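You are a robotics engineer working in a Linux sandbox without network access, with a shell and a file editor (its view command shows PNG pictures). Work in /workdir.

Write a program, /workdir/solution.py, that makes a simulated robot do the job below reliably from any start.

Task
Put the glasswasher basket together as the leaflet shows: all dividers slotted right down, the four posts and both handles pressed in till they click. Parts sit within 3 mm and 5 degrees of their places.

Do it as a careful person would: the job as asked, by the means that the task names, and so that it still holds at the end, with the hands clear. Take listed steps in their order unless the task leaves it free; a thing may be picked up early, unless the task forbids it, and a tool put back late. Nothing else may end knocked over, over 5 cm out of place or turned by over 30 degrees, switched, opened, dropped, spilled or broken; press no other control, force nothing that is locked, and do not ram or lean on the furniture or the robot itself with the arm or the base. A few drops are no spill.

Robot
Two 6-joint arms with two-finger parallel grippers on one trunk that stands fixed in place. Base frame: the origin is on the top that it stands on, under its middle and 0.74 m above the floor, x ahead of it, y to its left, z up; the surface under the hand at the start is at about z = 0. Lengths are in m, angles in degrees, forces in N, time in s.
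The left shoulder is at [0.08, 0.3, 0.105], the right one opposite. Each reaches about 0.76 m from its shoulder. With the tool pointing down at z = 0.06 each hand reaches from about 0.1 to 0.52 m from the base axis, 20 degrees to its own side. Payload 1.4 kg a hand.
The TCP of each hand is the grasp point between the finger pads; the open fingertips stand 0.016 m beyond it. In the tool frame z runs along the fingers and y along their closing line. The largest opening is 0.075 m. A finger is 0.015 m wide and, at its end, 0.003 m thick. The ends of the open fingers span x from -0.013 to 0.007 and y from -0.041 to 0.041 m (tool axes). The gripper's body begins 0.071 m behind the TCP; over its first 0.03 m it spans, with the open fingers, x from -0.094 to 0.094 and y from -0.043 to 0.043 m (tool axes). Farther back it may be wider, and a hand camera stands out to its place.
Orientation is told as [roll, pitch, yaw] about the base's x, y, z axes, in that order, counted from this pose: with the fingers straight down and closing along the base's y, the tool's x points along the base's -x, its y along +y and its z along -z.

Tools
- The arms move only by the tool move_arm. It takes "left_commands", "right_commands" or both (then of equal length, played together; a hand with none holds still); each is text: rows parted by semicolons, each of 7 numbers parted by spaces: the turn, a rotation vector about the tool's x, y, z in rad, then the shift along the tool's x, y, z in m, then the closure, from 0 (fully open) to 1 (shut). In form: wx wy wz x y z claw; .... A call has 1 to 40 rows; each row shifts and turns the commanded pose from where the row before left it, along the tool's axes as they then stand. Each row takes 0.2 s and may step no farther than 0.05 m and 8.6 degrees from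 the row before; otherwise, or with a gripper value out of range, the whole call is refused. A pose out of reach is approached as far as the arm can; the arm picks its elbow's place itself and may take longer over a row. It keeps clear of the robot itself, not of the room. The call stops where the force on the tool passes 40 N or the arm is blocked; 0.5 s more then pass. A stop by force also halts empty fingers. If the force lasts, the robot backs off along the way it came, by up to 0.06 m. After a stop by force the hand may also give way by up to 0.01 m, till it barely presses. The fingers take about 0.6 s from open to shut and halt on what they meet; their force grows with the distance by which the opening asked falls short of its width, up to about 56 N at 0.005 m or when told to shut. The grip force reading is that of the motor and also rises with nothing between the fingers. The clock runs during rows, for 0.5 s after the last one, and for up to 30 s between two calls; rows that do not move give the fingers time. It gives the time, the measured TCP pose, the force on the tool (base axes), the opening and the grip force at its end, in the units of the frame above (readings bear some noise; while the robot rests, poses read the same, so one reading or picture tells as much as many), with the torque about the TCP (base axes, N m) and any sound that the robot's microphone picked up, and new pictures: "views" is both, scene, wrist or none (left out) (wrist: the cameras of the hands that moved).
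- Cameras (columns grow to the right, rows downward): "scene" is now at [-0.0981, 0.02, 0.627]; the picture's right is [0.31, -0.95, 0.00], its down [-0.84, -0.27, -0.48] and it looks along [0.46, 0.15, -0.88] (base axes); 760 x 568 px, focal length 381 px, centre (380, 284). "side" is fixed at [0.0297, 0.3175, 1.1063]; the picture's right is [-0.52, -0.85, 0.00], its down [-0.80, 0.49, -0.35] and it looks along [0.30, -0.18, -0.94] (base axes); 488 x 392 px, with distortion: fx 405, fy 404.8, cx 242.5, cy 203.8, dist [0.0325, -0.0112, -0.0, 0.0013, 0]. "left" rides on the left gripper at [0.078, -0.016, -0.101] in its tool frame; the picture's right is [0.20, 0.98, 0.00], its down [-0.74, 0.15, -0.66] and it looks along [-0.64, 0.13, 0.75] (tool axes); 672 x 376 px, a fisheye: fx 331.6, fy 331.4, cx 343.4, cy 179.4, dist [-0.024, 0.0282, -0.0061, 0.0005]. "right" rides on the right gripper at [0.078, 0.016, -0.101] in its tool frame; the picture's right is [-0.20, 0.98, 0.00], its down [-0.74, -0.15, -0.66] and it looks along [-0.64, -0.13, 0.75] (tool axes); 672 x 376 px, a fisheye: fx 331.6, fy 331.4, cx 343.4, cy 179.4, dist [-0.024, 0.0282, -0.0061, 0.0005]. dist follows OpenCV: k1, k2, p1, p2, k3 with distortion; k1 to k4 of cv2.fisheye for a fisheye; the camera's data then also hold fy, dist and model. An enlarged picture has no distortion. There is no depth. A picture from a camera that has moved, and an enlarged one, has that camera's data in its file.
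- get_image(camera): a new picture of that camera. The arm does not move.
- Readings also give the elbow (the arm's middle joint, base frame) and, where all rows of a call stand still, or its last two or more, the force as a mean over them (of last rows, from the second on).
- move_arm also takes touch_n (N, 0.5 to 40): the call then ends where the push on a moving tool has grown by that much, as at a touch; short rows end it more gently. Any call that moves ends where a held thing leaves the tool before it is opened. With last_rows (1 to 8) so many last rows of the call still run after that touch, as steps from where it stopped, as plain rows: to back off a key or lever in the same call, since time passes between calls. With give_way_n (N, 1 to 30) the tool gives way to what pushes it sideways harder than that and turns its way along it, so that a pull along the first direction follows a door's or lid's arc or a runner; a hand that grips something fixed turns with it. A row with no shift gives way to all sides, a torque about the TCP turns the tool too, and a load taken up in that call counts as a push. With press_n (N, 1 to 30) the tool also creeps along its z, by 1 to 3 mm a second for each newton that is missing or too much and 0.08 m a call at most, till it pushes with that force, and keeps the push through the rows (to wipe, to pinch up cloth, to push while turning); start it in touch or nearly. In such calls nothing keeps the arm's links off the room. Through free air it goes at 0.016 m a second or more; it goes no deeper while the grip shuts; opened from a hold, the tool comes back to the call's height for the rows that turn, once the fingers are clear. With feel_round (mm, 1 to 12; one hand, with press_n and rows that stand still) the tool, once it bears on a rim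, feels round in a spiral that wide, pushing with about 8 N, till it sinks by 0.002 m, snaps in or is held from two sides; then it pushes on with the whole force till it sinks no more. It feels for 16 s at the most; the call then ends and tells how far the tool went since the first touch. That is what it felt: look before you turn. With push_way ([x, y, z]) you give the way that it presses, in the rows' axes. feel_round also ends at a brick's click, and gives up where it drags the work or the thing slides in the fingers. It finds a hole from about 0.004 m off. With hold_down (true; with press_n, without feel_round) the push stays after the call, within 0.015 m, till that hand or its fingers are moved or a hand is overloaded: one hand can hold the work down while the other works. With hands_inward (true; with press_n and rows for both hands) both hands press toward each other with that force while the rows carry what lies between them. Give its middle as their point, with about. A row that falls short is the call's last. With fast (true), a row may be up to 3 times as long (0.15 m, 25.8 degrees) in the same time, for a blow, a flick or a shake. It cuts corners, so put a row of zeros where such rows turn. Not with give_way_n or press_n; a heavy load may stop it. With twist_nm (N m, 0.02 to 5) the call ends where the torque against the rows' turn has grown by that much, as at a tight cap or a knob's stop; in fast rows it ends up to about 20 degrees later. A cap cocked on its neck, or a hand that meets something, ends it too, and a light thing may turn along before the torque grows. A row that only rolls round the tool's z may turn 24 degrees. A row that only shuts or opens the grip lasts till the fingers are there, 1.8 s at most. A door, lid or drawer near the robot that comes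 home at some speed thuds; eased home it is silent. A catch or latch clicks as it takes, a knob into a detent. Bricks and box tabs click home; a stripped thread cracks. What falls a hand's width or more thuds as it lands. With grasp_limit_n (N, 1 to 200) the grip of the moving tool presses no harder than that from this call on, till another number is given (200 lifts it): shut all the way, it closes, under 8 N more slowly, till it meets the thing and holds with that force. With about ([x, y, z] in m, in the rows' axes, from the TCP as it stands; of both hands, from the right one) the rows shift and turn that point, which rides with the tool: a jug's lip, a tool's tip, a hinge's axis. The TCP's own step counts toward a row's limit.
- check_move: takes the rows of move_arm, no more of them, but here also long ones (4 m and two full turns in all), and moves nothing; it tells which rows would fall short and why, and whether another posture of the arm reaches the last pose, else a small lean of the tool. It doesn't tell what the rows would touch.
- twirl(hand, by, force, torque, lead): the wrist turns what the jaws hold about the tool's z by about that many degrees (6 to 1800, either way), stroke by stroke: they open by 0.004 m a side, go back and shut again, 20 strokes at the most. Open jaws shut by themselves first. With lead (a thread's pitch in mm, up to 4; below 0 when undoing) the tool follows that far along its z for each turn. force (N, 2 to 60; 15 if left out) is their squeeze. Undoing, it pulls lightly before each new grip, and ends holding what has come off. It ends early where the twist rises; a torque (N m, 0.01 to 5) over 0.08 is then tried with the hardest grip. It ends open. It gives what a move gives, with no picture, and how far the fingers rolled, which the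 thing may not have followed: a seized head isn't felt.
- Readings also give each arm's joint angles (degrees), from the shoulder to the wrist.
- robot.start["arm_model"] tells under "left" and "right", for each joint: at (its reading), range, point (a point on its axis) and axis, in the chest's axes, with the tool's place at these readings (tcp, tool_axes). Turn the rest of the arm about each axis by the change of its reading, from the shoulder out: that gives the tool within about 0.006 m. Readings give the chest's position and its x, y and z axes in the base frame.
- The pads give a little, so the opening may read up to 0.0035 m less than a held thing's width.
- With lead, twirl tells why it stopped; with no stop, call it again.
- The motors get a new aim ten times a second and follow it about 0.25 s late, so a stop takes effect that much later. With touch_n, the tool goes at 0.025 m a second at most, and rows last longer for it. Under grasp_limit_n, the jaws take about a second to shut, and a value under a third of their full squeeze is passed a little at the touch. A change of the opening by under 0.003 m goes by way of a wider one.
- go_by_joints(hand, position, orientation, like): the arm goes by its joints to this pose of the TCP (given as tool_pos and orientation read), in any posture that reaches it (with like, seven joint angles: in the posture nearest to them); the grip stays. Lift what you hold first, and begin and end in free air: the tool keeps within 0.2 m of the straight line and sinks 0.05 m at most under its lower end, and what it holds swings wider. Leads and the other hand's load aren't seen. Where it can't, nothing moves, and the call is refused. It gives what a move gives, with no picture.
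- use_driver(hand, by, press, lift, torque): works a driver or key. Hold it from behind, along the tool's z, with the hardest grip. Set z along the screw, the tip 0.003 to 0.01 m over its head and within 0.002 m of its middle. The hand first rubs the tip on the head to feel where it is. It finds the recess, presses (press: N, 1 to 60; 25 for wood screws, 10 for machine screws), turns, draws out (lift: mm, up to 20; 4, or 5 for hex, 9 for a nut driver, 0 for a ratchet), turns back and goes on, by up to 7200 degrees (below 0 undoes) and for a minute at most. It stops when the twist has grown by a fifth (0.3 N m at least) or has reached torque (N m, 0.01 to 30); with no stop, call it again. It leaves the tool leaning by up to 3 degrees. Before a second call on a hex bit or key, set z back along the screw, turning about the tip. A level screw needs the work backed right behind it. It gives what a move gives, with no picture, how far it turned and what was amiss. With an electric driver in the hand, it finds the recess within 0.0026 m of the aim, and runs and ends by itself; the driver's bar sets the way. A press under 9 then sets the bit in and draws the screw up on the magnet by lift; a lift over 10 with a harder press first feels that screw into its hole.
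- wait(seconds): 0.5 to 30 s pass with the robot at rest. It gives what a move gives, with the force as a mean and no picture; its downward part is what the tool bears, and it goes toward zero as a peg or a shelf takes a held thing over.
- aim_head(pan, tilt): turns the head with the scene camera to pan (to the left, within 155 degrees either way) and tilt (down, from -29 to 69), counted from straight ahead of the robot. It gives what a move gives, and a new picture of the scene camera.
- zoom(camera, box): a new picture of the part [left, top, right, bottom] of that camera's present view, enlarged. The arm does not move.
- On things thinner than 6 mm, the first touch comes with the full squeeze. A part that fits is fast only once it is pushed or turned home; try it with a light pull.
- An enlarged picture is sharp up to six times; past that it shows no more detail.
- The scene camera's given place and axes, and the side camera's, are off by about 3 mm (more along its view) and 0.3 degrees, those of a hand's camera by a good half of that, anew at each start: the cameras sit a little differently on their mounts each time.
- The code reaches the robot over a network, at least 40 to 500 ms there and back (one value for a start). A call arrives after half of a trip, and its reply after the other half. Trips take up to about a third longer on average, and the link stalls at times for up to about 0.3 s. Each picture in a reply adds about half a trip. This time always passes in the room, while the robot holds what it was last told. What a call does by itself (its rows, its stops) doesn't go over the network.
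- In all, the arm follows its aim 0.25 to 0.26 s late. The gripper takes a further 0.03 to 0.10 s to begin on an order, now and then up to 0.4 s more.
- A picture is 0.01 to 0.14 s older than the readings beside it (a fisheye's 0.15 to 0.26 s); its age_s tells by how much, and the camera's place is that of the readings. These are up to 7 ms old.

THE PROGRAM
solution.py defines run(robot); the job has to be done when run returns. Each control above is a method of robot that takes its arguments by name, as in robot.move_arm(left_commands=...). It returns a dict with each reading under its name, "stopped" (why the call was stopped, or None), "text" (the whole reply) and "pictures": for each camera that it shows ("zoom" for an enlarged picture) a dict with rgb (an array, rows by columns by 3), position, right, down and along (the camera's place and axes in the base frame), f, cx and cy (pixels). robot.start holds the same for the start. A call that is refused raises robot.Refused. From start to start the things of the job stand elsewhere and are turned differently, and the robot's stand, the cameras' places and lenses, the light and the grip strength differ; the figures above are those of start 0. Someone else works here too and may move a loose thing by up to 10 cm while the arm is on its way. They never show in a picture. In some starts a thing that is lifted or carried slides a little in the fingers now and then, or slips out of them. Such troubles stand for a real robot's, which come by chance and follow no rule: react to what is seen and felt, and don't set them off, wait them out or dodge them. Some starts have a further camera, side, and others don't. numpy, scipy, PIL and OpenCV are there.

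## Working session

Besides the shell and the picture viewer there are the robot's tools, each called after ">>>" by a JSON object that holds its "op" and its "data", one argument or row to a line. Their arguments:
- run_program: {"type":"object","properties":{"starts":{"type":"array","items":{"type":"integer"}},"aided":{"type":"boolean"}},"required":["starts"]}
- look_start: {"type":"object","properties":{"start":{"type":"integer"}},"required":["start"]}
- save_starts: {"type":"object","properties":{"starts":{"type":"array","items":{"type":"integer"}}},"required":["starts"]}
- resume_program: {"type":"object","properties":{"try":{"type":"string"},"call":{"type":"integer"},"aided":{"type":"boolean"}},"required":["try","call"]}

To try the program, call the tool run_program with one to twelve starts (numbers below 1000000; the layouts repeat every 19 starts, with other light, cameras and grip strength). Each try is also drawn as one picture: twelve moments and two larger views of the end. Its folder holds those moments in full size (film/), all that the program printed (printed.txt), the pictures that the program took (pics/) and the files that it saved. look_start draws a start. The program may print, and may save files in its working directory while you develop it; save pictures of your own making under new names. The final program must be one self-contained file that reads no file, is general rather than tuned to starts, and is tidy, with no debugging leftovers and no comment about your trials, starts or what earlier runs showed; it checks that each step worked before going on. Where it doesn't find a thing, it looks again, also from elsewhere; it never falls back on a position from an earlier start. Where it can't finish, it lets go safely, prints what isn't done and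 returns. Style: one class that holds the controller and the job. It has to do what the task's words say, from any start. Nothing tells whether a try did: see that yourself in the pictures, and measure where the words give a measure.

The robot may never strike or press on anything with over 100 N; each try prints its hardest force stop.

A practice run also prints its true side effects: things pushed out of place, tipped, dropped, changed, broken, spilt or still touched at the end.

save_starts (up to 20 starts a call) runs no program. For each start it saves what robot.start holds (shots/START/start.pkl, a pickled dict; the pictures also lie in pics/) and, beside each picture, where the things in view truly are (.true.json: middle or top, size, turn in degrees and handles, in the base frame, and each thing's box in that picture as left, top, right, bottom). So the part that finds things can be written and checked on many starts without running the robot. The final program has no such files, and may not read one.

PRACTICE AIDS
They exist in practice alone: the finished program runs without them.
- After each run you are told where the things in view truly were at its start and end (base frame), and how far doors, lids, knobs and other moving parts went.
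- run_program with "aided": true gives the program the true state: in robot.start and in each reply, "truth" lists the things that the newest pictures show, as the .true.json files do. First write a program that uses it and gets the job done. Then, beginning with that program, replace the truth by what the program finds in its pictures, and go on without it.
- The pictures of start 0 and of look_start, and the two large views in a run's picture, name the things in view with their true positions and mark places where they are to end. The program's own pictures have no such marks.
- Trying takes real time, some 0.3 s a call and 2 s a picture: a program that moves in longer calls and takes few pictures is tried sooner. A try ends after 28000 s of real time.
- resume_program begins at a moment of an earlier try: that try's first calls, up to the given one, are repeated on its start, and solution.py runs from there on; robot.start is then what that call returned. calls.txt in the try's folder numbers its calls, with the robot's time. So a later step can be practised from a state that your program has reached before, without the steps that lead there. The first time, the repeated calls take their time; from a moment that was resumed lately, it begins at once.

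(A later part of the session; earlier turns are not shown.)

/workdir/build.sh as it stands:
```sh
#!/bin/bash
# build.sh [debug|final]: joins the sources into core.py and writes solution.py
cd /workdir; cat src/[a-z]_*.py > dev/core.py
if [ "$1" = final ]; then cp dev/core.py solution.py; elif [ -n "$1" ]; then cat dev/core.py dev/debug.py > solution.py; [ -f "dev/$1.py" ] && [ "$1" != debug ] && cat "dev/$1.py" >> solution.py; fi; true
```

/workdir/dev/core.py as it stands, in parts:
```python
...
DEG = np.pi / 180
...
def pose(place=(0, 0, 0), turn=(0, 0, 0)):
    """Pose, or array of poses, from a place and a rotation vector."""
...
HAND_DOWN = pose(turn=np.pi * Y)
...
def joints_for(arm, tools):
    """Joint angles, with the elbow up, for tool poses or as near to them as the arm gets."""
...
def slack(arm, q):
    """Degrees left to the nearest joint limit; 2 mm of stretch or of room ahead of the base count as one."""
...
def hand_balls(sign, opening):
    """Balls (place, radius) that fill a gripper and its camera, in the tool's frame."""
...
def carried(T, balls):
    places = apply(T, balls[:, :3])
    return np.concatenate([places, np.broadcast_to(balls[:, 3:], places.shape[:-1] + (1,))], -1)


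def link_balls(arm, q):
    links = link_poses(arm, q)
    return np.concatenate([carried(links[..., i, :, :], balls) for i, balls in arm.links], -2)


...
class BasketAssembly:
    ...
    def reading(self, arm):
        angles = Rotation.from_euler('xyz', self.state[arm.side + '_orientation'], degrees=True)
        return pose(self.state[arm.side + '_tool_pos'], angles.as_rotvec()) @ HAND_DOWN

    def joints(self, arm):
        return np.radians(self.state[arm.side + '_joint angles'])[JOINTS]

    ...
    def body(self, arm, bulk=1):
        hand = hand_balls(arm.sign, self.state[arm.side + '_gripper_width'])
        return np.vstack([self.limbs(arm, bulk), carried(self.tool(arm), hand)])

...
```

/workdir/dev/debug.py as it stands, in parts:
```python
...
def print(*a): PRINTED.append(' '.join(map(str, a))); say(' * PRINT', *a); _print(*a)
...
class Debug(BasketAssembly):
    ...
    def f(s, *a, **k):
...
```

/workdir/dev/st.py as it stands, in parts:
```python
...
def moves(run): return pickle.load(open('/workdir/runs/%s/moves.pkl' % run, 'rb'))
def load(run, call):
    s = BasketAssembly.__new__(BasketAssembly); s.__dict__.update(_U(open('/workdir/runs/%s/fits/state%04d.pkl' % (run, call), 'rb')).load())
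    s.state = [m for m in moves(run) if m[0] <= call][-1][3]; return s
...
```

```bash
cd /workdir && cat src/f_steps.py
```

```text
    # ------------------------------------------------------------ steps

    def survey(self):
        """Finds the basket and the pans, and where the hands truly are."""
        self.fixtures = [(Record(boxes=np.array([(.4, 0, 0, .3, 1, .095)])), pose())]  # room for the unseen things
        for arm in self.arms:
            self.park(arm)
        self.find_basket()
        for pan in self.pans:
            self.find_pan(pan)
        self.fixtures = [self.leaflet()]
        for arm in self.arms:
            self.calibrate(arm)
            self.park(arm)
        return True

    def leaflet(self):
        """Room for the leaflet, which leans close behind the basket, between the pans."""
        middle = self.basket[:3, 3]
        side = unit(self.pans[0].pose[:3, 3] - self.pans[1].pose[:3, 3])
        ahead = np.cross(side, Z) * np.sign(np.cross(side, Z) @ middle)
        depth = ((corners_of([(BASKET, self.basket)]) - middle) @ ahead).max() + .02
        foot = frame(middle + depth * ahead, [ahead, np.cross(Z, ahead), Z])
        return Record(boxes=np.array([(.05, 0, .14, .05, .21, .14)])), foot @ pose(turn=18 * DEG * Y)

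    def calibrate(self, arm):
        middle = self.basket[:3, 3]
        toward = unit((middle - arm.points[0]) * (1, 1, 0))
        heading = pose(turn=np.arctan2(toward[1], toward[0]) * Z)
        choices = np.array(list(product((.08, .12, .16, .2), (10, 20, 30))))
        tools = np.array([pose(middle - short * toward + .16 * Z) @ heading @ pose(turn=-tilt * DEG * Y) @ HAND_DOWN
                          for short, tilt in choices])
        costs = self.stance_costs(arm, tools, FULL_OPENING, lambda T: [raised(T, -.02)], self.things())
        for index in np.argsort(costs + choices @ (10, .05))[:3]:
            self.travel(arm, tools[index])
            with suppress(RuntimeError):
                return self.locate_hand(arm, self.assembly(), self.basket)
        raise RuntimeError(f'the {arm.side} hand cannot be located')

    def fetch(self, kind, places):
        """Takes a part that stands loose in the basket, or else one from its pan; gives the arm."""
        pan = next(pan for pan, stock in zip(self.pans, STOCKS) if any(each is kind for each, _ in stock))
        if self.loose:
            stock, where, group, things = self.loose, self.basket, self.assembly(), []
        else:
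            self.find_pan(pan)
            stock, where, group = pan.parts, pan.pose, pan.parts + pan.racks
            things = placed(self.basket, self.assembly())
        sources = [T for each, T in placed(self.basket, self.loose) + placed(pan.pose, pan.parts) if each is kind]
        if not sources:
            raise RuntimeError(f'no {kind.name} is left')
        plan = self.plan(kind, sources, places, 0 if self.loose else None)
        arm, tool = plan.arm, plan.pose @ plan.grip
        safe, close = approach(tool, corners_of([(kind, plan.pose)])[:, 2].max())
        arm.opening = min(kind.thickness + .024, .036)
        arm.tried.append(tool)
        self.travel(arm, safe)
        for station in (close, tool):
            self.locate_hand(arm, group, where, things)
            self.settle(arm, station)
        self.set_opening(arm, 0)
        if not self.holds(arm, kind):
            raise RuntimeError(f'the fingers missed the {kind.name}')
        grip = inv(plan.pose) @ self.tool(arm)
        grip = pose(grip[:3, 3] * (1, 0, 1), np.cross(grip[:3, 1], Y)) @ pose(turn=turn_of(grip))
        stock.pop([i for i, (each, _) in enumerate(stock) if each is kind][plan.source])
        arm.load = Record(kind=kind, grip=grip, first_grip=grip, slide=np.zeros(6), plan=plan, pan=pan)
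        arm.tried.clear()
        self.snapped = False
        self.lift(arm)
        return arm

    def comes_up(self, arm):
        """Pulls lightly at a part in the basket, and looks whether it rises out of it."""
        start, low = arm.command, self.load_in_basket(arm)[2, 3]
        for pull in (.02, .03, .04):
            if not self.snapped:
                self.glide(arm, raised(start, pull), step=.008)
            if not self.snapped and self.load_in_basket(arm)[2, 3] > low + .01:
                with suppress(RuntimeError):
                    self.locate_hand(arm, self.assembly(), self.basket, self.loads())
                    if self.load_in_basket(arm)[2, 3] > low + .007:
                        return True
        return False

    def lift(self, arm):
        """Raises the held part clear; one that is fast in the basket is let go again."""
        kind, start, place = arm.load.kind, arm.command, self.load_in_basket(arm)[:3, 3]
        if (np.abs(place) > (.19, .15, .068)).any():
            self.glide(arm, raised(start, .045), step=.008)
        elif self.comes_up(arm):
            self.glide(arm, raised(start, max(.045, .09 - place[2])), step=.008)
        else:
            self.glide(arm, start)
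            self.leave(arm, home=True)
            raise RuntimeError(f'the {kind.name} is fast')

    def come_down(self, arm, command, sway):
        """Reaches a pose from above with every joint turning the same way each time."""
        above = raised(command, .03)
        aside = tool_at(arm, joints_for(arm, above) + sway)
        self.glide(arm, raised(arm.command, above[2, 3] - arm.command[2, 3]), aside, aside, above, above,
                   *between(above, command, .006), step=.009, rest=3)

    def miss(self, arm, local, height=None, share=.8):
        """Looks where the held part is.  Gives how far its ends are from their places, its lean,
        and the command that takes away a share of the miss and, if wanted, brings it to a height."""
        seen = self.sight_load(arm)
        goal, ends = self.basket @ local, arm.load.kind.ends
        off = inv(goal) @ seen
        rise = 0 if height is None else height - off[2, 3]
        wanted = goal @ pose(off[:3, 3] * (1 - share, 1 - share, 1) + share * rise * Z, (1 - share) * turn_of(off))
        command = corrected(arm, wanted @ inv(seen) @ corrected(arm, arm.command), -1)
        return apply(off, ends) - ends, np.linalg.norm(off[:2, 2]), command

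    def load_in_basket(self, arm):
        return inv(self.basket) @ self.tool(arm) @ inv(arm.load.grip)

    def height(self, arm, local):
        return (self.load_in_basket(arm) - local)[2, 3]

    def enter(self, arm, local):
        """Brings the held part close over its place, then tries it lightly till it goes in."""
        kind = arm.load.kind
        q = joints_for(arm, arm.command)
        rise = q - joints_for(arm, raised(arm.command, -.018))
        sway = np.sign(rise) * np.maximum(np.array([1.2, 2, 2, 2, 2, 2.5]) * DEG - np.abs(rise), 0)
        self.sight_load(arm)
        command = corrected(arm, raised(self.basket @ local, kind.entry + .01) @ arm.load.grip, -1)
        for share in (1, .8, .6, .6, .6):
            self.come_down(arm, command, sway)
            ends, lean, command = self.miss(arm, local, kind.entry + .005, share)
            if np.abs(ends[:, :2]).max() < 2.2 * MM and np.ptp(ends[:, 2]) < 3 * MM and lean < 1.5 * DEG:
                break
        depth = .014
        for count in range(10):
            self.come_down(arm, raised(command, -depth), sway)
            depth = .001 if (self.reading(arm) - arm.command)[2, 3] > .005 else .003
            aside = min(count, 2.2) * np.array([np.cos(2.4 * count), np.sin(2.4 * count)])
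            ends, _, command = self.miss(arm, flat(*aside) @ local)
            if ends[:, 2].max() < kind.entry - .0045 and np.abs(ends[:, 1]).max() < .005:
                return
        raise RuntimeError(f'the {kind.name} does not go in')

    def slot_down(self, arm, local):
        """Lowers a divider in its channels; where its slots meet others, it may need a shove."""
        self.glide(arm, raised(arm.command, .04 - self.height(arm, local)), step=.005)
        ends, _, command = self.miss(arm, local)
        if np.abs(ends[:, 1]).max() > .005 or ends[:, 2].max() > .054:
            raise RuntimeError(f'the {arm.load.kind.name} has missed its channel')
        self.glide(arm, command, raised(command, .02 - self.height(arm, local)), step=.003)
        lengthwise = (self.basket @ local)[:3, 0]
        for shove in (.005, -.005, .009, -.009):
            if self.height(arm, local) > .027:
                self.glide(arm, pose(shove * lengthwise) @ arm.command, arm.command, step=.002)
        if self.height(arm, local) > .027:
            self.glide(arm, self.reading(arm))
        else:
            self.glide(arm, raised(arm.command, -.002 - self.height(arm, local)), step=.004)

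    def press_home(self, arm, local):
        """Pushes a handle or a post straight down, harder and harder, till it snaps in."""
        self.glide(arm, raised(arm.command, -self.height(arm, local)), step=.003)
        resting, start, q = arm.command, self.reading(arm), joints_for(arm, arm.command)
        lever = (self.basket @ local - self.tool(arm))[:3, 3]
        give = jacobian(arm, q).T @ np.r_[-Z, np.cross(Z, lever)] / STIFFNESS
        with suppress(RuntimeError):
            for force in np.arange(2.5, min(21, PAD_TORQUE / (np.hypot(*lever[:2]) + MM)), 2.5):
                if self.snapped or np.linalg.norm((self.reading(arm) - start)[:3, 3]) > .012:
                    break
                self.glide(arm, tool_at(arm, q + force * give), step=.004, rest=1)
        self.glide(arm, resting)
        if not self.snapped and self.miss(arm, local)[0][:, 2].max() > .008:
            raise RuntimeError(f'the {arm.load.kind.name} has missed its hole')

    def release(self, arm):
        opening, arm.load = arm.load.kind.thickness + .012, None
        self.set_opening(arm, opening)
        self.glide(arm, raised(arm.command, .04))
        self.park(arm)

    def inspect(self, kind, guesses):
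        """Measures a part that stands near one of these poses, which are told from the basket."""
        view = self.follow_basket([(kind, T) for T in guesses])
        guesses = self.basket @ np.array(guesses)
        view.things = [(thing, T) for thing, T in self.things() if thing is not kind
                       or np.linalg.norm((guesses - T)[:, :3, 3], axis=1).min() > .02]
        result = max((fit([(kind, pose())], view, guess, (1, .5, .3), (1, .5, 1.5), enough=.6) for guess in guesses),
                     key=lambda result: result.quality)
        return inv(self.basket) @ result.pose if result.quality > .5 else None

    def leave(self, arm, home):
        """Lets the held part go in the basket and looks how it stands there.  It is done if it has
        snapped in or was felt to be home, and is then seen to sit in its place."""
        kind, last = arm.load.kind, self.load_in_basket(arm)
        places = next(places for each, places in STEPS if each is kind)
        last, place = min(product(last @ kind.turns, places),
                          key=lambda pair: np.abs((pair[0] - pair[1]) * (1, 1, 1, 10)).sum())
        self.loose = [(kind, last)]
        self.release(arm)
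        stands = self.inspect(kind, [place, last] if last[2, 3] > place[2, 3] + .01 else [place])
        done = self.snapped if stands is None else (home or self.snapped) and sits(kind, stands, place)
        if done:
            self.seated.append((kind, place))
        self.loose = [] if done else [(kind, last if stands is None else stands)]
        return done

    def install(self, arm, places):
        """Puts the held part in the place that was planned for it, if its grip allows."""
        kind, plan = arm.load.kind, arm.load.plan
        options = [(*self.fitting_costs(arm, kind, place, arm.load.grip[None]), place) for place in places]
        _, (goal,), place = min(options, key=lambda option: option[0][0] + 10 * (option[2] is not plan.place))
        final, local = place is plan.goal or len(places) == 1, inv(self.basket) @ goal
        self.travel(arm, raised(goal, kind.entry + HOVER) @ arm.load.grip)
        if self.check_basket(self.basket_view()).quality < self.least_fit:
            raise RuntimeError('the basket is not where it was')
        self.enter(arm, local)
        if not kind.pins:
            self.slot_down(arm, local)
        elif final:
            self.press_home(arm, local)
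        else:
            self.glide(arm, raised(arm.command, .004 - self.height(arm, local)), step=.003)
        if not self.leave(arm, home=final and not kind.pins) and final:
            raise RuntimeError(f'the {kind.name} is not right down')

    def seek(self, arm):
        """Looks for a part that has slipped out: where it was taken from, and more or less far down in its place."""
        kind, plan, pan = arm.load.kind, arm.load.plan, arm.load.pan
        self.release(arm)
        stands = self.inspect(kind, [inv(self.basket) @ plan.pose] + [raised(plan.place, up) for up in (0, .015, .03)])
        if stands is not None and (np.abs(stands[:2, 3]) < (.19, .15)).all():
            self.loose.append((kind, stands))
        elif stands is not None:
            pan.parts.append((kind, inv(pan.pose) @ plan.pose))
        else:
            print(f'A {kind.name} has slipped out and is lost')

    def recover(self):
        """Gets the hands clear after a step has failed, and looks where the basket is."""
        for arm in self.arms:
            if arm.load and not self.holds(arm, arm.load.kind):
                self.seek(arm)
            if not arm.load and arm.opening == 0:
                self.set_opening(arm, .035)
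            if arm.load:
                self.glide(arm, self.reading(arm))
                self.lift(arm)
            elif self.tool(arm)[2, 3] < .15:
                self.glide(arm, raised(self.reading(arm), .01), raised(self.reading(arm), .06))
            self.park(arm)
        if self.basket is not None:
            self.follow_basket()
            self.least_fit = CONFIRMED_FIT

    def put_back(self, arm):
        """Sets the held part down where it was taken from."""
        tool = arm.load.plan.pose @ arm.load.grip
        with suppress(*self.failures):
            self.travel(arm, raised(tool, .035))
        for _ in range(60):
            if self.tool(arm)[2, 3] > tool[2, 3] and self.upward_force(arm) < 8:
                self.glide(arm, raised(arm.command, -.005))
        self.release(arm)

    def open_places(self, places):
        return [place for place in places if not any(place is taken for _, taken in self.seated)]

    def advance(self, kind, places, count):
        """Moves a part on toward its place, unless count parts are seated; tells if they are then."""
        if len(self.seated) < count:
            places = self.open_places(places)
            self.install(next((arm for arm in self.arms if arm.load), None) or self.fetch(kind, places), places)
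        return len(self.seated) == count

    def persist(self, step, *arguments):
        """Repeats a step till it tells that it is done, getting the hands clear after each failure."""
        failed, self.least_fit = False, BASKET_FIT
        for _ in range(ATTEMPTS):
            try:
                if failed:
                    self.recover()
                failed = False
                if step(*arguments):
                    return
            except self.failures as failure:
                failed = True
                print('Setback:', failure)
        raise RuntimeError('a step keeps failing')

    def run(self):
        try:
            self.persist(self.survey)
            for kind, places in STEPS:
                for _ in places:
                    self.persist(self.advance, kind, places, len(self.seated) + 1)
            self.seated = [(kind, place) for kind, place in self.seated
                           if sits(kind, self.inspect(kind, [place]), place)]
        except self.failures as failure:
            print('Stopped:', failure)
            for arm in self.arms:
                with suppress(*self.failures):
                    (self.put_back if arm.load else self.park)(arm)
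        for kind, places in STEPS:
            if self.open_places(places):
                print(f'Not done: {len(self.open_places(places))} of the {kind.name}s')


def run(robot):
    BasketAssembly(robot).run()
```

```bash
cd /workdir && cat dev/st.py && cat dev/t3.py && cat dev/debug.py && ls runs/027_start3816 runs/027_start3816/fits | head -40
```

```text
# offline access to snapshots: job = load(run, call)
from core import *
import core, pickle
np.set_printoptions(precision=2, suppress=True, linewidth=200)
SHAPES = [BASKET, LONG, CROSS, HANDLE, POST] + [k for r in RACKS for k, _ in r]
PLACES = [p for _, ps in STEPS for p in ps]
class _U(pickle.Unpickler):
    def persistent_load(s, n): return (SHAPES + PLACES)[int(n)]
def moves(run): return pickle.load(open('/workdir/runs/%s/moves.pkl' % run, 'rb'))
def load(run, call):
    s = BasketAssembly.__new__(BasketAssembly); s.__dict__.update(_U(open('/workdir/runs/%s/fits/state%04d.pkl' % (run, call), 'rb')).load())
    s.state = [m for m in moves(run) if m[0] <= call][-1][3]; return s
def desc(g): return '(%d,%d,%d)'%(round(g[0,3]*1e3),round(g[2,3]*1e3),round(np.degrees(np.arccos(min(1,-g[2,2])))))
# planner on layouts with random hand errors and (optionally) the whole work turned/shifted:  t3.py MODE seeds...
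from t2 import *
from multiprocessing import Pool
def plan_all(job):
    out=[]; worst=0
    for kind,places in STEPS:
        pan=[p for p in job.pans if any(k is kind for k,_ in p.parts)][0]; places=list(places)
        while places:
            try:
                idx=[i for i,(k,T) in enumerate(pan.parts) if k is kind]
                p=job.plan(kind,[pan.pose@pan.parts[i][1] for i in idx],places); txt='%s%s %.1f'%(p.arm.side[0],desc(p.grip),p.cost); c=p.cost
                del pan.parts[idx[p.source]]
                if p.goal is not p.place:
                    job.loose=[(kind,p.place)]; txt+=' R'
                    p=job.plan(kind,[job.basket@p.place]+[pan.pose@T for k,T in pan.parts if k is kind],places,0); txt+=' AGAIN'*(p.goal is not p.place)
                    job.loose=[]
                place=p.goal
            except RuntimeError as e: out.append(kind.name[:5]+' FAIL%d'%len(places)); break
            places=[q for q in places if q is not place]
            if c>17 or 'AGAIN' in txt: out.append(kind.name[:5]+' '+txt)
            job.seated.append((kind,place))
    return out
def make(mode,seed):
    r=np.random.default_rng(seed); s=16 if mode=='16' else seed%19 if mode in('same','near') else int(r.choice([1,2,3,4,5,6,8,10,11,12,13,14,15,17,18]))
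    while True:
        job=setup(s); M=pose()
        if mode=='near': M=pose([r.normal()*.015,r.normal()*.03,0],r.normal()*3*DEG*Z)
        if mode=='turn':
            a=r.choice([-1,1])*r.uniform(15,48); c=job.basket[:3,3]*1
            M=pose([r.uniform(.3,.38),-a/44*r.uniform(.05,.18),0])@pose(turn=a*DEG*Z)@pose(-c)
        job.basket=M@job.basket; job.fixtures[-1]=(job.fixtures[-1][0],M@job.fixtures[-1][1])
        for p in job.pans: p.pose=M@p.pose
        feet=np.array([(.06,.3,.03,.06),(.06,-.3,.03,.06),(-.02,0,.03,.05)])
        if mode!='turn' or clearance(feet+(0,0,.04,0),[t for t in job.things() if not any(t is m for m in MAST)])>0 and max(np.hypot(*(p.pose[:2,3]-(.08,.3*np.sign(p.pose[1,3])))) for p in job.pans)<.58: break
    for a in job.arms: a.twist=r.normal(size=3)*1.7*DEG; a.offset=r.normal(size=3)*4*MM
    return s,job
def one(a):
    s,job=make(*a); o=plan_all(job)
    return a[1],s,'B(%.2f,%.2f,%d) H(%.2f,%.2f) P(%.2f,%.2f)'%(*job.basket[:2,3],turn_of(job.basket)[2]/DEG,*job.pans[0].pose[:2,3],*job.pans[1].pose[:2,3]),o
if __name__=='__main__':
    R=Pool(2).map(one,[(sys.argv[1],s) for s in range(int(sys.argv[2]),int(sys.argv[3]))],1)
    for r in R:
        if any('FAIL' in x or 'AGAIN' in x for x in r[3]) or len(sys.argv)>4: print(*r)
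    print('failed',sum(any('FAIL' in x for x in r[3]) for r in R),'of',len(R))


# ================================================================ debug
import time, pickle, traceback, os, sys
np.set_printoptions(precision=2, suppress=True, linewidth=220)
LOG = open('log.txt', 'w', buffering=1)
_print = print
def say(*a): _print(*a, file=LOG)
PRINTED = []
def print(*a): PRINTED.append(' '.join(map(str, a))); say(' * PRINT', *a); _print(*a)
def overlay(view, m, T):
    im = cv2.resize(np.uint8(np.clip(view.image[:, :, ::-1], 0, 255)), None, fx=1.5, fy=1.5, interpolation=cv2.INTER_CUBIC)
    for u, f, e in zip(project(view, apply(T, m.points))[0], m.found, m.error):
        if np.abs(u).max() < 5000:
            cv2.circle(im, tuple(int(a) for a in ((u + .5) * 1.5 - .5) * 16), 18, (0, 255, 0) if f and abs(e) < 1 else (0, 255, 255) if f else (255, 0, 255), -1, cv2.LINE_AA, 4)
    return im
_solve, COUNT = solve, [0]
os.makedirs('fits', exist_ok=True)
def solve(sightings, doubts, enough=.75, tries=4, start=0):
    t = time.process_time(); r = _solve(sightings, doubts, enough, tries, start); group = sightings[0][0]
    if doubts[0].sigma[0] < .11 * DEG and r.quality > .55: return r
    COUNT[0] += 1
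    say('   fit %d %s q=%.2f %s %s' % (COUNT[0], group[0][0].name[:6], r.quality, r.shares, [int(m.telling.sum()) for m in r.matches]), *[np.round(np.r_[x[:3] / DEG, x[3:] / MM], 1) for x in r.state], 'cpu %.2f' % (time.process_time() - t))
    index = lambda k: next((i for i, x in enumerate(SHAPES) if x is k), None)
    names = lambda g: [(index(k), T) for k, T in g if index(k) is not None]
    pickle.dump(dict(truth=Spy.truth, doubts=[vars(d) for d in doubts], enough=enough, tries=tries, start=start, places=r.places, quality=r.quality, state=r.state,
        sightings=[(names(g), T, dict(call=v.call, gain=v.gain, pose=v.pose, focal=v.focal, centre=v.centre, things=names(v.things), balls=np.float32(v.balls)), n) for g, T, v, n in sightings]), open('fits/%03d.pkl' % COUNT[0], 'wb'))
    return r
SHAPES = [BASKET, LONG, CROSS, HANDLE, POST] + [k for r in RACKS for k, _ in r]
class Spy:
    truth = None
    def __init__(s, robot): s.robot = robot; s.start = robot.start; s.Refused = robot.Refused; s.n = 0; s.pics = 0
    def __getattr__(s, name):
        def call(**k):
            r = getattr(s.robot, name)(**k); s.n += 1; s.last = r
            if name == 'zoom' and r.get('truth'): Spy.truth = {**(Spy.truth or {}), k['camera']: r['truth']}
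            return r
        return call
def desc(g): return '(%d,%d,%d)' % (round(g[0, 3] * 1e3), round(g[2, 3] * 1e3), round(np.degrees(np.arccos(min(1, -g[2, 2])))))
class Debug(BasketAssembly):
    def __init__(s, robot): super().__init__(Spy(robot)); s.moves = []
    def note(s, *v): say(' *', *[np.round(a * 1e3, 1).tolist() if isinstance(a, np.ndarray) and v[0] == 'align' else round(float(a), 4) if isinstance(a, float) else a for a in v])
    def miss(s, arm, local, *a, **k):
        r = super().miss(arm, local, *a, **k); s.note('align', r[0], 'lean %.1f' % (r[1] / DEG)); return r
    def inspect(s, kind, guesses):
        r = super().inspect(kind, guesses); s.note('align', 'inspect', kind.name, len(guesses), None if r is None else apply(inv(guesses[0]) @ r, kind.ends) - kind.ends); return r
    def view(s, camera, picture, correction):
        v = super().view(camera, picture, correction); v.call = s.robot.n; v.gain = s.gains[camera]; return v
    def play(s, arm, commands, rest=2, **o):
        commands = list(commands); want = commands[-1] if commands else arm.command
        try: return super().play(arm, commands, rest, **o)
        finally: s.played(arm, commands, want, o)
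    def played(s, arm, commands, want, o):
        st = s.state; M = s.reading(arm); h = arm.side
        extra = [l for l in st['text'].split('\n') if 'reach' in l or not l.startswith(('left', 'right', 'chest', 'head', 'time_s'))]
        say('  #%d %s t=%.0f n=%d p %s lag %s %s F %s w %.4f q %s' % (s.robot.n, h[0], st['time_s'], len(commands), M[:3, 3] * 1e3, (want - M)[:3, 3] * 1e3, turn_of(want @ inv(M)) / DEG, st[h + '_force'], st[h + '_gripper_width'], np.round(s.joints(arm) / DEG)), o or '', extra or '')
        s.moves.append((s.robot.n, h, want, {k: v for k, v in st.items() if k != 'pictures'}))
def traced(name):
    def f(s, *a, **k):
        if name not in ('learn_hand', 'route', 'plan'): say(name, '#%d' % s.robot.n, *[getattr(x, 'name', getattr(x, 'side', '')) or (x[:3, 3] * 1e3 if isinstance(x, np.ndarray) and x.shape == (4, 4) else '') for x in a])
        t = time.process_time()
        if name in ('fetch', 'enter', 'recover'): s.snapshot()
        if name == 'recover': pass
        r = getattr(BasketAssembly, name)(s, *a, **k)
        if name == 'plan': say('  plan', r.arm.side, desc(r.grip), 'cost %.1f' % r.cost, r.pose[:3, 3] * 1e3, 'to', r.place[:3, 3] * 1e3, 'RELAY' * (r.goal is not r.place), 'cpu %.1f' % (time.process_time() - t))
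        if name == 'learn_hand': say('  hand', a[0].twist / DEG, a[0].offset * 1e3)
        if name == 'route' and time.process_time() - t > 2: say('  route cpu %.1f' % (time.process_time() - t))
        return r
    return f
for _n in 'survey install fetch plan enter slot_down press_home get_in_step release lift seek put_back find_basket search_pan park learn_hand route calibrate recover'.split():
    if hasattr(BasketAssembly, _n): setattr(Debug, _n, traced(_n))
KINDS = {k.name: k for k in (BASKET, LONG, CROSS, HANDLE, POST)}
PLACES = [p for _, ps in STEPS for p in ps]
class _P(pickle.Pickler):
    def persistent_id(s, o): return next((str(i) for i, k in enumerate(SHAPES + PLACES) if k is o), None)
class _U(pickle.Unpickler):
    def persistent_load(s, n): return (SHAPES + PLACES)[int(n)]
def snapshot(s):
    d = {k: v for k, v in s.__dict__.items() if k not in ('robot', 'moves', 'state', 'pictures', 'failures')}
    d['pictures'] = {c: {**p, 'rgb': p['rgb'].shape} for c, p in s.pictures.items()}
    _P(open('fits/state%04d.pkl' % s.robot.n, 'wb')).dump(d)
def restore(robot, run, call):
    s = Debug.__new__(Debug); s.__dict__.update(_U(open('/workdir/runs/%s/fits/state%04d.pkl' % (run, call), 'rb')).load())
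    for p in s.pictures.values(): p['rgb'] = np.zeros(p['rgb'], np.uint8)
    s.robot = Spy(robot); s.robot.n = call; s.moves = []; s.failures = (RuntimeError, robot.Refused); s.state = s.robot.wait(seconds=.5); return s
Debug.snapshot = snapshot
def guarded(job, f):
    t = time.time()
    try: f()
    except Exception as e: say(traceback.format_exc()); print('ERR', repr(e)[:200])
    say('cpu %.0f real %.0f' % (time.process_time(), time.time() - t)); print('seated', len(job.seated)); pickle.dump(job.moves, open('moves.pkl', 'wb'))
def run(robot):
    job = Debug(robot); guarded(job, job.run)
def shot(name, view): cv2.imwrite(name + '.jpg', np.uint8(np.clip(view.image[:, :, ::-1], 0, 255)), [1, 90])
runs/027_start3816:
calls.txt
film
film.png
fits
log.txt
moves.pkl
pics
printed.txt
solution.py

runs/027_start3816/fits:
001.pkl
002.pkl
003.pkl
004.pkl
005.pkl
006.pkl
007.pkl
008.pkl
009.pkl
010.pkl
011.pkl
012.pkl
013.pkl
014.pkl
015.pkl
016.pkl
017.pkl
018.pkl
019.pkl
020.pkl
021.pkl
022.pkl
023.pkl
024.pkl
025.pkl
026.pkl
027.pkl
028.pkl
```

```bash
cd /workdir && tail -60 runs/027_start3816/log.txt | cut -c1-260
```

```text
  hand [-0.87  3.38 -1.47] [  6.22   8.65 -17.12]
  #371 l t=762 n=2 p [ 234.1 -289.2  141.9] lag [ 4.25 -1.7  -5.02] [ 0.53 -0.02 -0.44] F [0.9, -2.4, 1.7] w 0.0360 q [ 78.  46.  51.  33. 113.  20.]  
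  #372 l t=764 n=1 p [ 234.5 -288.8  137.6] lag [ 4.   -1.78 -6.79] [ 0.75 -0.03 -0.32] F [0.5, -1.9, 1.9] w 0.0360 q [ 78.  46.  51.  33. 112.  20.]  
  #373 l t=765 n=1 p [ 233.5 -289.2  135. ] lag [ 4.84 -1.42 -5.91] [ 0.72  0.08 -0.07] F [-1.2, 3.9, -0.9] w 0.0360 q [ 78.  46.  52.  33. 112.  19.]  
   fit 162 post q=0.88 [0.88] [413] [ 0.   0.1 -0.  -0.2 -0.5 -0.6] cpu 0.05
  hand [-0.91  3.48 -1.46] [  5.68   8.58 -16.57]
  #375 l t=768 n=4 p [ 243.4 -299.7   92.7] lag [ 8.59 -4.65 -0.24] [-0.67 -0.03 -0.18] F [-1.0, 5.7, -0.4] w 0.0360 q [ 78.  51.  52.  29. 112.  19.]  
  #376 l t=770 n=1 p [ 247.7 -303.9   98.7] lag [ 7.72 -3.7  -0.93] [-0.5  -0.04 -0.08] F [-2.5, 6.4, -0.7] w 0.0360 q [ 77.  51.  50.  28. 112.  19.]  
  #377 l t=772 n=0 p [ 248.1 -304.8   99.6] lag [ 7.32 -2.8  -1.84] [-0.31  0.05  0.  ] F [-2.0, 1.5, 0.3] w 0.0184 q [ 77.  51.  50.  28. 112.  19.]  
lift #377 left
  #378 l t=773 n=6 p [ 248.3 -305.   112. ] lag [ 7.13 -2.59 30.75] [-0.09  0.1   0.06] F [-2.5, 7.6, -1.8] w 0.0184 q [ 77.  51.  47.  31. 112.  19.]  ['left hand out of reach, approached as far as the arm can: row 3 (row 3: the arm would meet the other arm; 
 * PRINT Setback: the left arm fell short
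recover #378
  #379 l t=775 n=1 p [ 244.9 -304.5  104.2] lag [ 3.4 -0.5  7.8] [-0.57 -0.12  0.1 ] F [1.8, -5.8, 0.9] w 0.0184 q [ 77.  51.  49.  30. 112.  19.]  
lift #379 left
  #380 l t=776 n=6 p [ 244.8 -304.6  104.1] lag [ 3.5  -0.39 52.89] [-0.57 -0.12  0.2 ] F [-1.3, 2.8, -2.3] w 0.0184 q [ 77.  51.  49.  30. 112.  19.]  ['left hand out of reach, approached as far as the arm can: row 1 (row 1: the arm would meet the other arm; 
 * PRINT Setback: the left arm fell short
recover #380
  #381 l t=777 n=1 p [ 244.2 -304.8  103.7] lag [0.6 0.2 0.4] [ 0.07  0.07 -0.  ] F [1.7, -6.6, 1.1] w 0.0185 q [ 78.  51.  49.  29. 112.  19.]  
lift #381 left
  #382 l t=779 n=6 p [ 244.2 -304.7  105.1] lag [ 0.6   0.11 43.99] [ 0.07  0.07 -0.  ] F [0.6, 3.3, -3.0] w 0.0185 q [ 78.  51.  49.  30. 112.  19.]  ['left hand out of reach, approached as far as the arm can: row 2 (row 2: the arm would meet the other arm; s
 * PRINT Setback: the left arm fell short
recover #382
  #383 l t=780 n=1 p [ 243.8 -304.8  105. ] lag [0.4 0.1 0.1] [-0.04  0.04 -0.08] F [2.2, -5.0, 1.4] w 0.0185 q [ 78.  51.  49.  30. 112.  19.]  
lift #383 left
  #384 l t=781 n=6 p [ 244.  -304.7  106.8] lag [ 0.2   0.01 43.29] [-0.04  0.04 -0.08] F [-0.5, 5.5, -4.0] w 0.0185 q [ 78.  51.  48.  30. 112.  19.]  ['left hand out of reach, approached as far as the arm can: row 2 (row 2: the arm would meet the other arm; 
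 * PRINT Setback: the left arm fell short
recover #384
  #385 l t=783 n=1 p [ 243.7 -304.8  106.9] lag [ 0.3  0.1 -0.1] [0.11 0.02 0.08] F [2.6, -9.6, 2.4] w 0.0185 q [ 78.  51.  48.  30. 112.  19.]  
lift #385 left
  #386 l t=784 n=6 p [ 243.8 -304.8  106.9] lag [ 0.2   0.11 44.89] [-0. -0. -0.] F [0.4, 1.8, -1.4] w 0.0185 q [ 78.  51.  48.  30. 112.  19.]  ['left hand out of reach, approached as far as the arm can: row 2 (row 2: the arm would meet the other arm; short b
 * PRINT Setback: the left arm fell short
recover #386
  #387 l t=786 n=1 p [ 243.4 -305.   102. ] lag [0.4 0.2 4.9] [-0.  0.  0.] F [1.1, -7.2, 2.0] w 0.0185 q [ 78.  51.  50.  29. 112.  19.]  
lift #387 left
  #388 l t=787 n=6 p [ 243.4 -304.8  104.6] lag [ 0.4   0.01 47.29] [-0. -0. -0.] F [-0.5, 2.3, -2.4] w 0.0185 q [ 78.  51.  49.  30. 112.  19.]  ['left hand out of reach, approached as far as the arm can: row 2 (row 2: the arm would meet the other arm; short 
 * PRINT Setback: the left arm fell short
recover #388
  #389 l t=789 n=1 p [ 243.3 -304.8  100.1] lag [0.1 0.  4.5] [-0.  0.  0.] F [2.5, -6.1, 1.9] w 0.0185 q [ 78.  51.  50.  29. 112.  19.]  
lift #389 left
  #390 l t=790 n=6 p [ 243.5 -304.6  104.8] lag [-0.1  -0.19 44.79] [-0.11 -0.02  0.02] F [-0.5, 2.7, -2.9] w 0.0185 q [ 78.  51.  49.  30. 112.  19.]  ['left hand out of reach, approached as far as the arm can: row 2 (row 2: the arm would meet the other arm; 
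 * PRINT Setback: the left arm fell short
 * PRINT Stopped: a step keeps failing
put_back #390 left
get_in_step #390 left
  #392 l t=793 n=6 p [ 255.2 -294.1  121.9] lag [ -6.9  -10.53  12.7 ] [-1.46 -0.94 -0.98] F [-0.2, -0.8, 1.7] w 0.0185 q [ 76.  51.  44.  36. 112.  19.]  ['left hand out of reach, approached as far as the arm can: row 4 (row 4: the arm would meet the other ar
  #393 l t=795 n=1 p [ 255.  -293.3  113.3] lag [9.36 6.9  0.46] [ 1.15 -0.88  0.51] F [1.3, -5.9, 1.9] w 0.0185 q [ 76.  51.  46.  35. 112.  19.]  
  #394 l t=796 n=1 p [ 254.3 -294.2  109.1] lag [10.07  7.8  -0.35] [ 1.19 -0.92  0.38] F [1.4, -4.8, 1.4] w 0.0185 q [ 76.  51.  47.  34. 112.  20.]  
  #395 l t=798 n=1 p [ 254.7 -294.3  101. ] lag [9.67 7.91 2.74] [ 1.19 -0.92  0.38] F [1.5, -6.9, 1.2] w 0.0185 q [ 76.  51.  49.  32. 112.  20.]  
  #396 l t=799 n=1 p [ 255.1 -294.5   99.4] lag [ 9.27  8.11 -0.66] [ 1.3  -0.9   0.36] F [0.5, -7.0, 2.6] w 0.0185 q [ 76.  51.  50.  31. 112.  20.]  
release #396 left
  #397 l t=801 n=0 p [ 255.4 -294.3   99.3] lag [ 8.97  7.92 -0.57] [ 1.3  -0.9   0.26] F [0.6, -4.6, 0.8] w 0.0325 q [ 76.  51.  50.  31. 112.  20.]  
  #398 l t=803 n=4 p [ 256.  -292.1  150.5] lag [  8.37   5.73 -11.78] [ 2.67 -0.58  0.33] F [-2.1, 7.8, -1.7] w 0.0325 q [ 76.  51.  38.  41. 112.  20.]  
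park #398 left
get_in_step #398 left
  #400 l t=814 n=37 p [302.2 316.9 377.8] lag [ 1.2  -1.94  1.24] [ 0.46 -0.63 -0.52] F [-0.1, 2.0, 2.3] w 0.0325 q [ -9. -48. 109.  36.  82.   1.]  
park #400 right
 * PRINT Not done: 4 of the posts
cpu 36 real 1244
 * PRINT seated 8
```

```bash
cd /workdir && ./build.sh debug && cd dev && cat > g1.py <<'E'
from st import *
run='027_start3816'
job=load(run,367); M=moves(run)
L,R=job.arms
for n,h,want,st in M:
    if 369<=n<=398:
        job.state=st
        for T,name in ((want,'want'),(job.reading(L),'read')):
            q=joints_for(L,T); hand=carried(T,hand_balls(L.sign,st['left_gripper_width'])); links=link_balls(L,q)
            o=job.body(R); 
            def arg(a,b):
                d=np.linalg.norm(a[:,None,:3]-b[None,:,:3],axis=2)-a[:,None,3]-b[None,:,3]; i,j=np.unravel_index(d.argmin(),d.shape); return '%.0f(%d,%d)'%(d.min()*1e3,i,j)
            print(n,name,T[:3,3]*1e3,'hand',arg(hand,o),'links',arg(links,o), 'REF' if 'meet' in st['text'] and name=='want' else '', end=' | ')
        print()
print(job.joints(R)/DEG, job.body(R)[:20]*1e3)
print([l for l in M[-12][3]['text'].split('\n') if 'reach' in l])
E
OMP_NUM_THREADS=1 python g1.py
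```

```text
369 want [ 237.03 -288.07  152.32] hand 33(66,103) links 3(15,103)  | 369 read [ 233.  -286.1  150.6] hand 33(66,103) links 3(15,103)  | 
371 want [ 238.35 -290.9   136.88] hand 46(80,103) links -5(15,103)  | 371 read [ 234.1 -289.2  141.9] hand 41(66,103) links -1(15,103)  | 
372 want [ 238.5  -290.58  130.81] hand 48(85,3) links -7(15,103)  | 372 read [ 234.5 -288.8  137.6] hand 45(66,103) links -3(15,103)  | 
373 want [ 238.34 -290.62  129.09] hand 48(85,3) links -8(15,103)  | 373 read [ 233.5 -289.2  135. ] hand 46(80,103) links -4(15,103)  | 
375 want [ 251.99 -304.35   92.46] hand 40(85,1) links -8(15,103)  | 375 read [ 243.4 -299.7   92.7] hand 35(85,1) links -10(15,103)  | 
376 want [ 255.42 -307.6    97.77] hand 40(85,3) links -8(15,103)  | 376 read [ 247.7 -303.9   98.7] hand 38(85,3) links -11(15,103)  | 
377 want [ 255.42 -307.6    97.76] hand 40(85,3) links -8(15,103)  | 377 read [ 248.1 -304.8   99.6] hand 38(85,3) links -11(15,103)  | 
378 want [ 255.43 -307.59  142.75] hand 40(79,103) links -11(15,103) REF | 378 read [ 248.3 -305.   112. ] hand 38(85,3) links -15(15,103)  | 
379 want [ 248.3 -305.   112. ] hand 38(85,3) links -15(15,103)  | 379 read [ 244.9 -304.5  104.2] hand 37(85,3) links -15(15,103)  | 
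380 want [ 248.3  -304.99  156.99] hand 32(79,103) links -5(15,103) REF | 380 read [ 244.8 -304.6  104.1] hand 37(85,3) links -15(15,103)  | 
381 want [ 244.8 -304.6  104.1] hand 37(85,3) links -15(15,103)  | 381 read [ 244.2 -304.8  103.7] hand 36(85,3) links -15(15,103)  | 
382 want [ 244.8  -304.59  149.09] hand 35(79,103) links -11(15,103) REF | 382 read [ 244.2 -304.7  105.1] hand 36(85,3) links -15(15,103)  | 
383 want [ 244.2 -304.7  105.1] hand 36(85,3) links -15(15,103)  | 383 read [ 243.8 -304.8  105. ] hand 36(85,3) links -16(15,103)  | 
384 want [ 244.2  -304.69  150.09] hand 34(79,103) links -11(15,103) REF | 384 read [ 244.  -304.7  106.8] hand 36(85,3) links -16(15,103)  | 
385 want [ 244.  -304.7  106.8] hand 36(85,3) links -16(15,103)  | 385 read [ 243.7 -304.8  106.9] hand 36(85,3) links -16(15,103)  | 
386 want [ 244.   -304.69  151.79] hand 33(79,103) links -10(15,103) REF | 386 read [ 243.8 -304.8  106.9] hand 36(85,3) links -16(15,103)  | 
387 want [ 243.8 -304.8  106.9] hand 36(85,3) links -16(15,103)  | 387 read [ 243.4 -305.   102. ] hand 36(85,3) links -15(15,103)  | 
388 want [ 243.8  -304.79  151.89] hand 33(79,103) links -10(15,103) REF | 388 read [ 243.4 -304.8  104.6] hand 36(85,3) links -16(15,103)  | 
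389 want [ 243.4 -304.8  104.6] hand 36(85,3) links -16(15,103)  | 389 read [ 243.3 -304.8  100.1] hand 36(85,3) links -14(15,103)  | 
390 want [ 243.4  -304.79  149.59] hand 34(79,103) links -11(15,103) REF | 390 read [ 243.5 -304.6  104.8] hand 36(85,3) links -16(15,103)  | 
392 want [ 248.3  -304.63  134.6 ] hand 41(85,3) links -16(15,103) REF | 392 read [ 255.2 -294.1  121.9] hand 49(85,3) links -10(15,103)  | 
393 want [ 264.36 -286.4   113.76] hand 58(85,3) links -3(15,103)  | 393 read [ 255.  -293.3  113.3] hand 49(85,3) links -10(15,103)  | 
394 want [ 264.37 -286.4   108.75] hand 58(85,3) links -2(15,103)  | 394 read [ 254.3 -294.2  109.1] hand 47(85,3) links -10(15,103)  | 
395 want [ 264.37 -286.39  103.74] hand 58(85,3) links -1(15,103)  | 395 read [ 254.7 -294.3  101. ] hand 47(85,3) links -7(15,103)  | 
396 want [ 264.37 -286.39   98.74] hand 57(85,1) links 1(15,103)  | 396 read [ 255.1 -294.5   99.4] hand 47(85,3) links -6(15,103)  | 
397 want [ 264.37 -286.38   98.73] hand 57(85,1) links 1(15,103)  | 397 read [ 255.4 -294.3   99.3] hand 47(85,3) links -6(15,103)  | 
398 want [ 264.37 -286.37  138.72] hand 52(79,103) links -1(15,103)  | 398 read [ 256.  -292.1  150.5] hand 45(79,103) links 2(15,103)  | 
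[-16.5 -42.4 103.5  40.8  73.1  -4.3] [[  60.   -370.3    40.     45.  ]
 [  60.   -230.3    40.     45.  ]
 [  60.   -300.3    32.1    60.  ]
 [  79.18 -305.97  105.1    60.  ]
 [  79.18 -305.97  105.1    45.  ]
 [  36.5  -293.33  153.86   45.  ]
 [  -6.17 -280.7   202.61   45.  ]
 [ -48.85 -268.06  251.37   45.  ]
 [ -91.53 -255.42  300.13   45.  ]
 [ -91.53 -255.42  300.13   45.  ]
 [ -47.05 -268.59  342.84   45.  ]
 [  -2.57 -281.76  385.55   45.  ]
 [  41.91 -294.93  428.26   45.  ]
 [  86.39 -308.1   470.97   45.  ]
 [  86.39 -308.1   470.97   42.  ]
 [ 155.79 -328.62  455.73   42.  ]
 [ 165.68 -331.55  504.66   40.  ]
 [ 170.63 -333.01  529.12   40.  ]
 [ 312.53 -361.07  371.45    1.86]
 [ 313.07 -361.08  374.5     1.86]]
[]
```

```bash
cd /workdir/dev && cat t2.py && cat > g2.py <<'E'
from st import *
job=load('027_start3816',367)
for arm in job.arms[1:]:
  for x,y,z,t in [(.24,.02,.38,80),(.24,.02,.44,80),(.24,.02,.48,80),(.22,.02,.48,85),(.2,.02,.48,90),(.24,.04,.48,90),(.24,.02,.52,90)]:
    T=pose(arm.points[0]*(1,1,0)+(x,y*arm.sign,z),-t*DEG*Y)@HAND_DOWN
    q=joints_for(arm,T); b=link_balls(arm,q)
    print((x,y,z,t),np.round(q/DEG),'slack %.0f'%slack(arm,q),'elbow',b[6,:3]*1e3,'top %.0f'%((b[:,2]+b[:,3]).max()*1e3),'cam',carried(T,hand_balls(arm.sign,.03))[85,:3]*1e3)
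E
OMP_NUM_THREADS=1 python g2.py
```

```text
from core import *
import pickle,time,sys,lay
np.set_printoptions(precision=3,suppress=True,linewidth=200)
def setup(s):
    st=pickle.load(open(f'/workdir/shots/{s}/start.pkl','rb'))
    job=BasketAssembly(Record(start=st,Refused=KeyError)); d={t['name']:t for t in lay.things(s)}
    P=lambda n,a:pose([*d[n]['centre'][:2],0],(d[n]['yaw']+a)*DEG*Z)
    job.basket=P('glasswasher basket',0); job.pans[0].pose=P('basket handle pan',90); job.pans[1].pose=P('basket post pan',90)
    job.pictures['scene']=dict(position=np.array([-.088,0,.6345]))
    ahead=unit(np.cross(job.pans[0].pose[:3,3]-job.pans[1].pose[:3,3],Z)); side=np.cross(Z,ahead)
    foot=job.basket[:3,3]+ahead*(((corners_of([(BASKET,job.basket)])-job.basket[:3,3])@ahead).max()+.02)
    job.fixtures.append((Record(boxes=np.array([(.05,0,.14,.05,.21,.14)])),frame(foot,[ahead,side,Z])@pose(turn=18*DEG*Y)))
    job.state=dict(st)
    for arm in job.arms:
        T=pose(arm.points[0] * (1, 1, 0) + (.24, .02 * arm.sign, .38), -80 * DEG * Y) @ HAND_DOWN
        job.state[arm.side+'_tool_pos']=T[:3,3]; job.state[arm.side+'_orientation']=[0,-80,0]; job.state[arm.side+'_joint angles']=np.insert(joints_for(arm,T)/DEG,2,0)
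    return job
def desc(g): return '(%d,%d,%d)'%(round(g[0,3]*1e3),round(g[2,3]*1e3),round(np.degrees(np.arccos(min(1,-g[2,2])))))
if __name__=='__main__':
 for s in map(int,sys.argv[1:]):
    job=setup(s); t=time.time(); print('layout',s)
    for kind,places in STEPS:
        pan=[p for p in job.pans if any(k is kind for k,_ in p.parts)][0]; o=[]; places=list(places)
        while places:
            try:
                idx=[i for i,(k,T) in enumerate(pan.parts) if k is kind]
                p=job.plan(kind,[pan.pose@pan.parts[i][1] for i in idx],places); txt='%s%s %.1f'%(p.arm.side[0],desc(p.grip),p.cost)
                del pan.parts[idx[p.source]]
                if p.goal is not p.place:
                    job.loose=[(kind,p.place)]
                    p=job.plan(kind,[job.basket@p.place]+[pan.pose@T for k,T in pan.parts if k is kind],places,0); txt+=' R %s%s %.1f'%(p.arm.side[0],desc(p.grip),p.cost)+' AGAIN'*(p.goal is not p.place)
                    job.loose=[]
                place=p.goal
            except RuntimeError as e: txt='FAIL '+str(e); place=places[0]
            places=[q for q in places if q is not place]
            o.append(txt); job.seated.append((kind,place))
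        print('  ',kind.name,' | '.join(o))
    print('  time %.1f'%(time.time()-t))
(0.24, 0.02, 0.38, 80) [-13. -45. 105.  40.  77.  -2.] slack 18 elbow [-103.59 -261.4   290.39] top 566 cam [ 175.75 -304.3   314.58]
(0.24, 0.02, 0.44, 80) [-13. -35.  85.  51.  77.  -2.] slack 18 elbow [ -69.57 -269.49  320.2 ] top 626 cam [ 175.75 -304.3   374.58]
(0.24, 0.02, 0.48, 80) [-13. -27.  68.  60.  77.  -2.] slack 18 elbow [ -37.45 -277.13  340.24] top 666 cam [ 175.75 -304.3   414.58]
(0.22, 0.02, 0.48, 85) [-19. -35.  76.  54.  71.  -2.] slack 6 elbow [ -63.17 -258.07  322.28] top 653 cam [ 161.93 -304.3   404.  ]
(0.2, 0.02, 0.48, 90) [-31. -42.  84.  48.  59.  -0.] slack -5 elbow [ -73.73 -221.16  302.51] top 639 cam [ 149.  -304.3  394. ]
(0.24, 0.04, 0.48, 90) [-28. -36.  85.  41.  62.  -0.] slack 17 elbow [ -59.5  -235.53  318.22] top 639 cam [ 189.  -324.3  394. ]
(0.24, 0.02, 0.52, 90) [-15. -29.  68.  51.  75.  -0.] slack 13 elbow [ -43.15 -272.38  336.7 ] top 679 cam [ 189.  -304.3  434. ]
```

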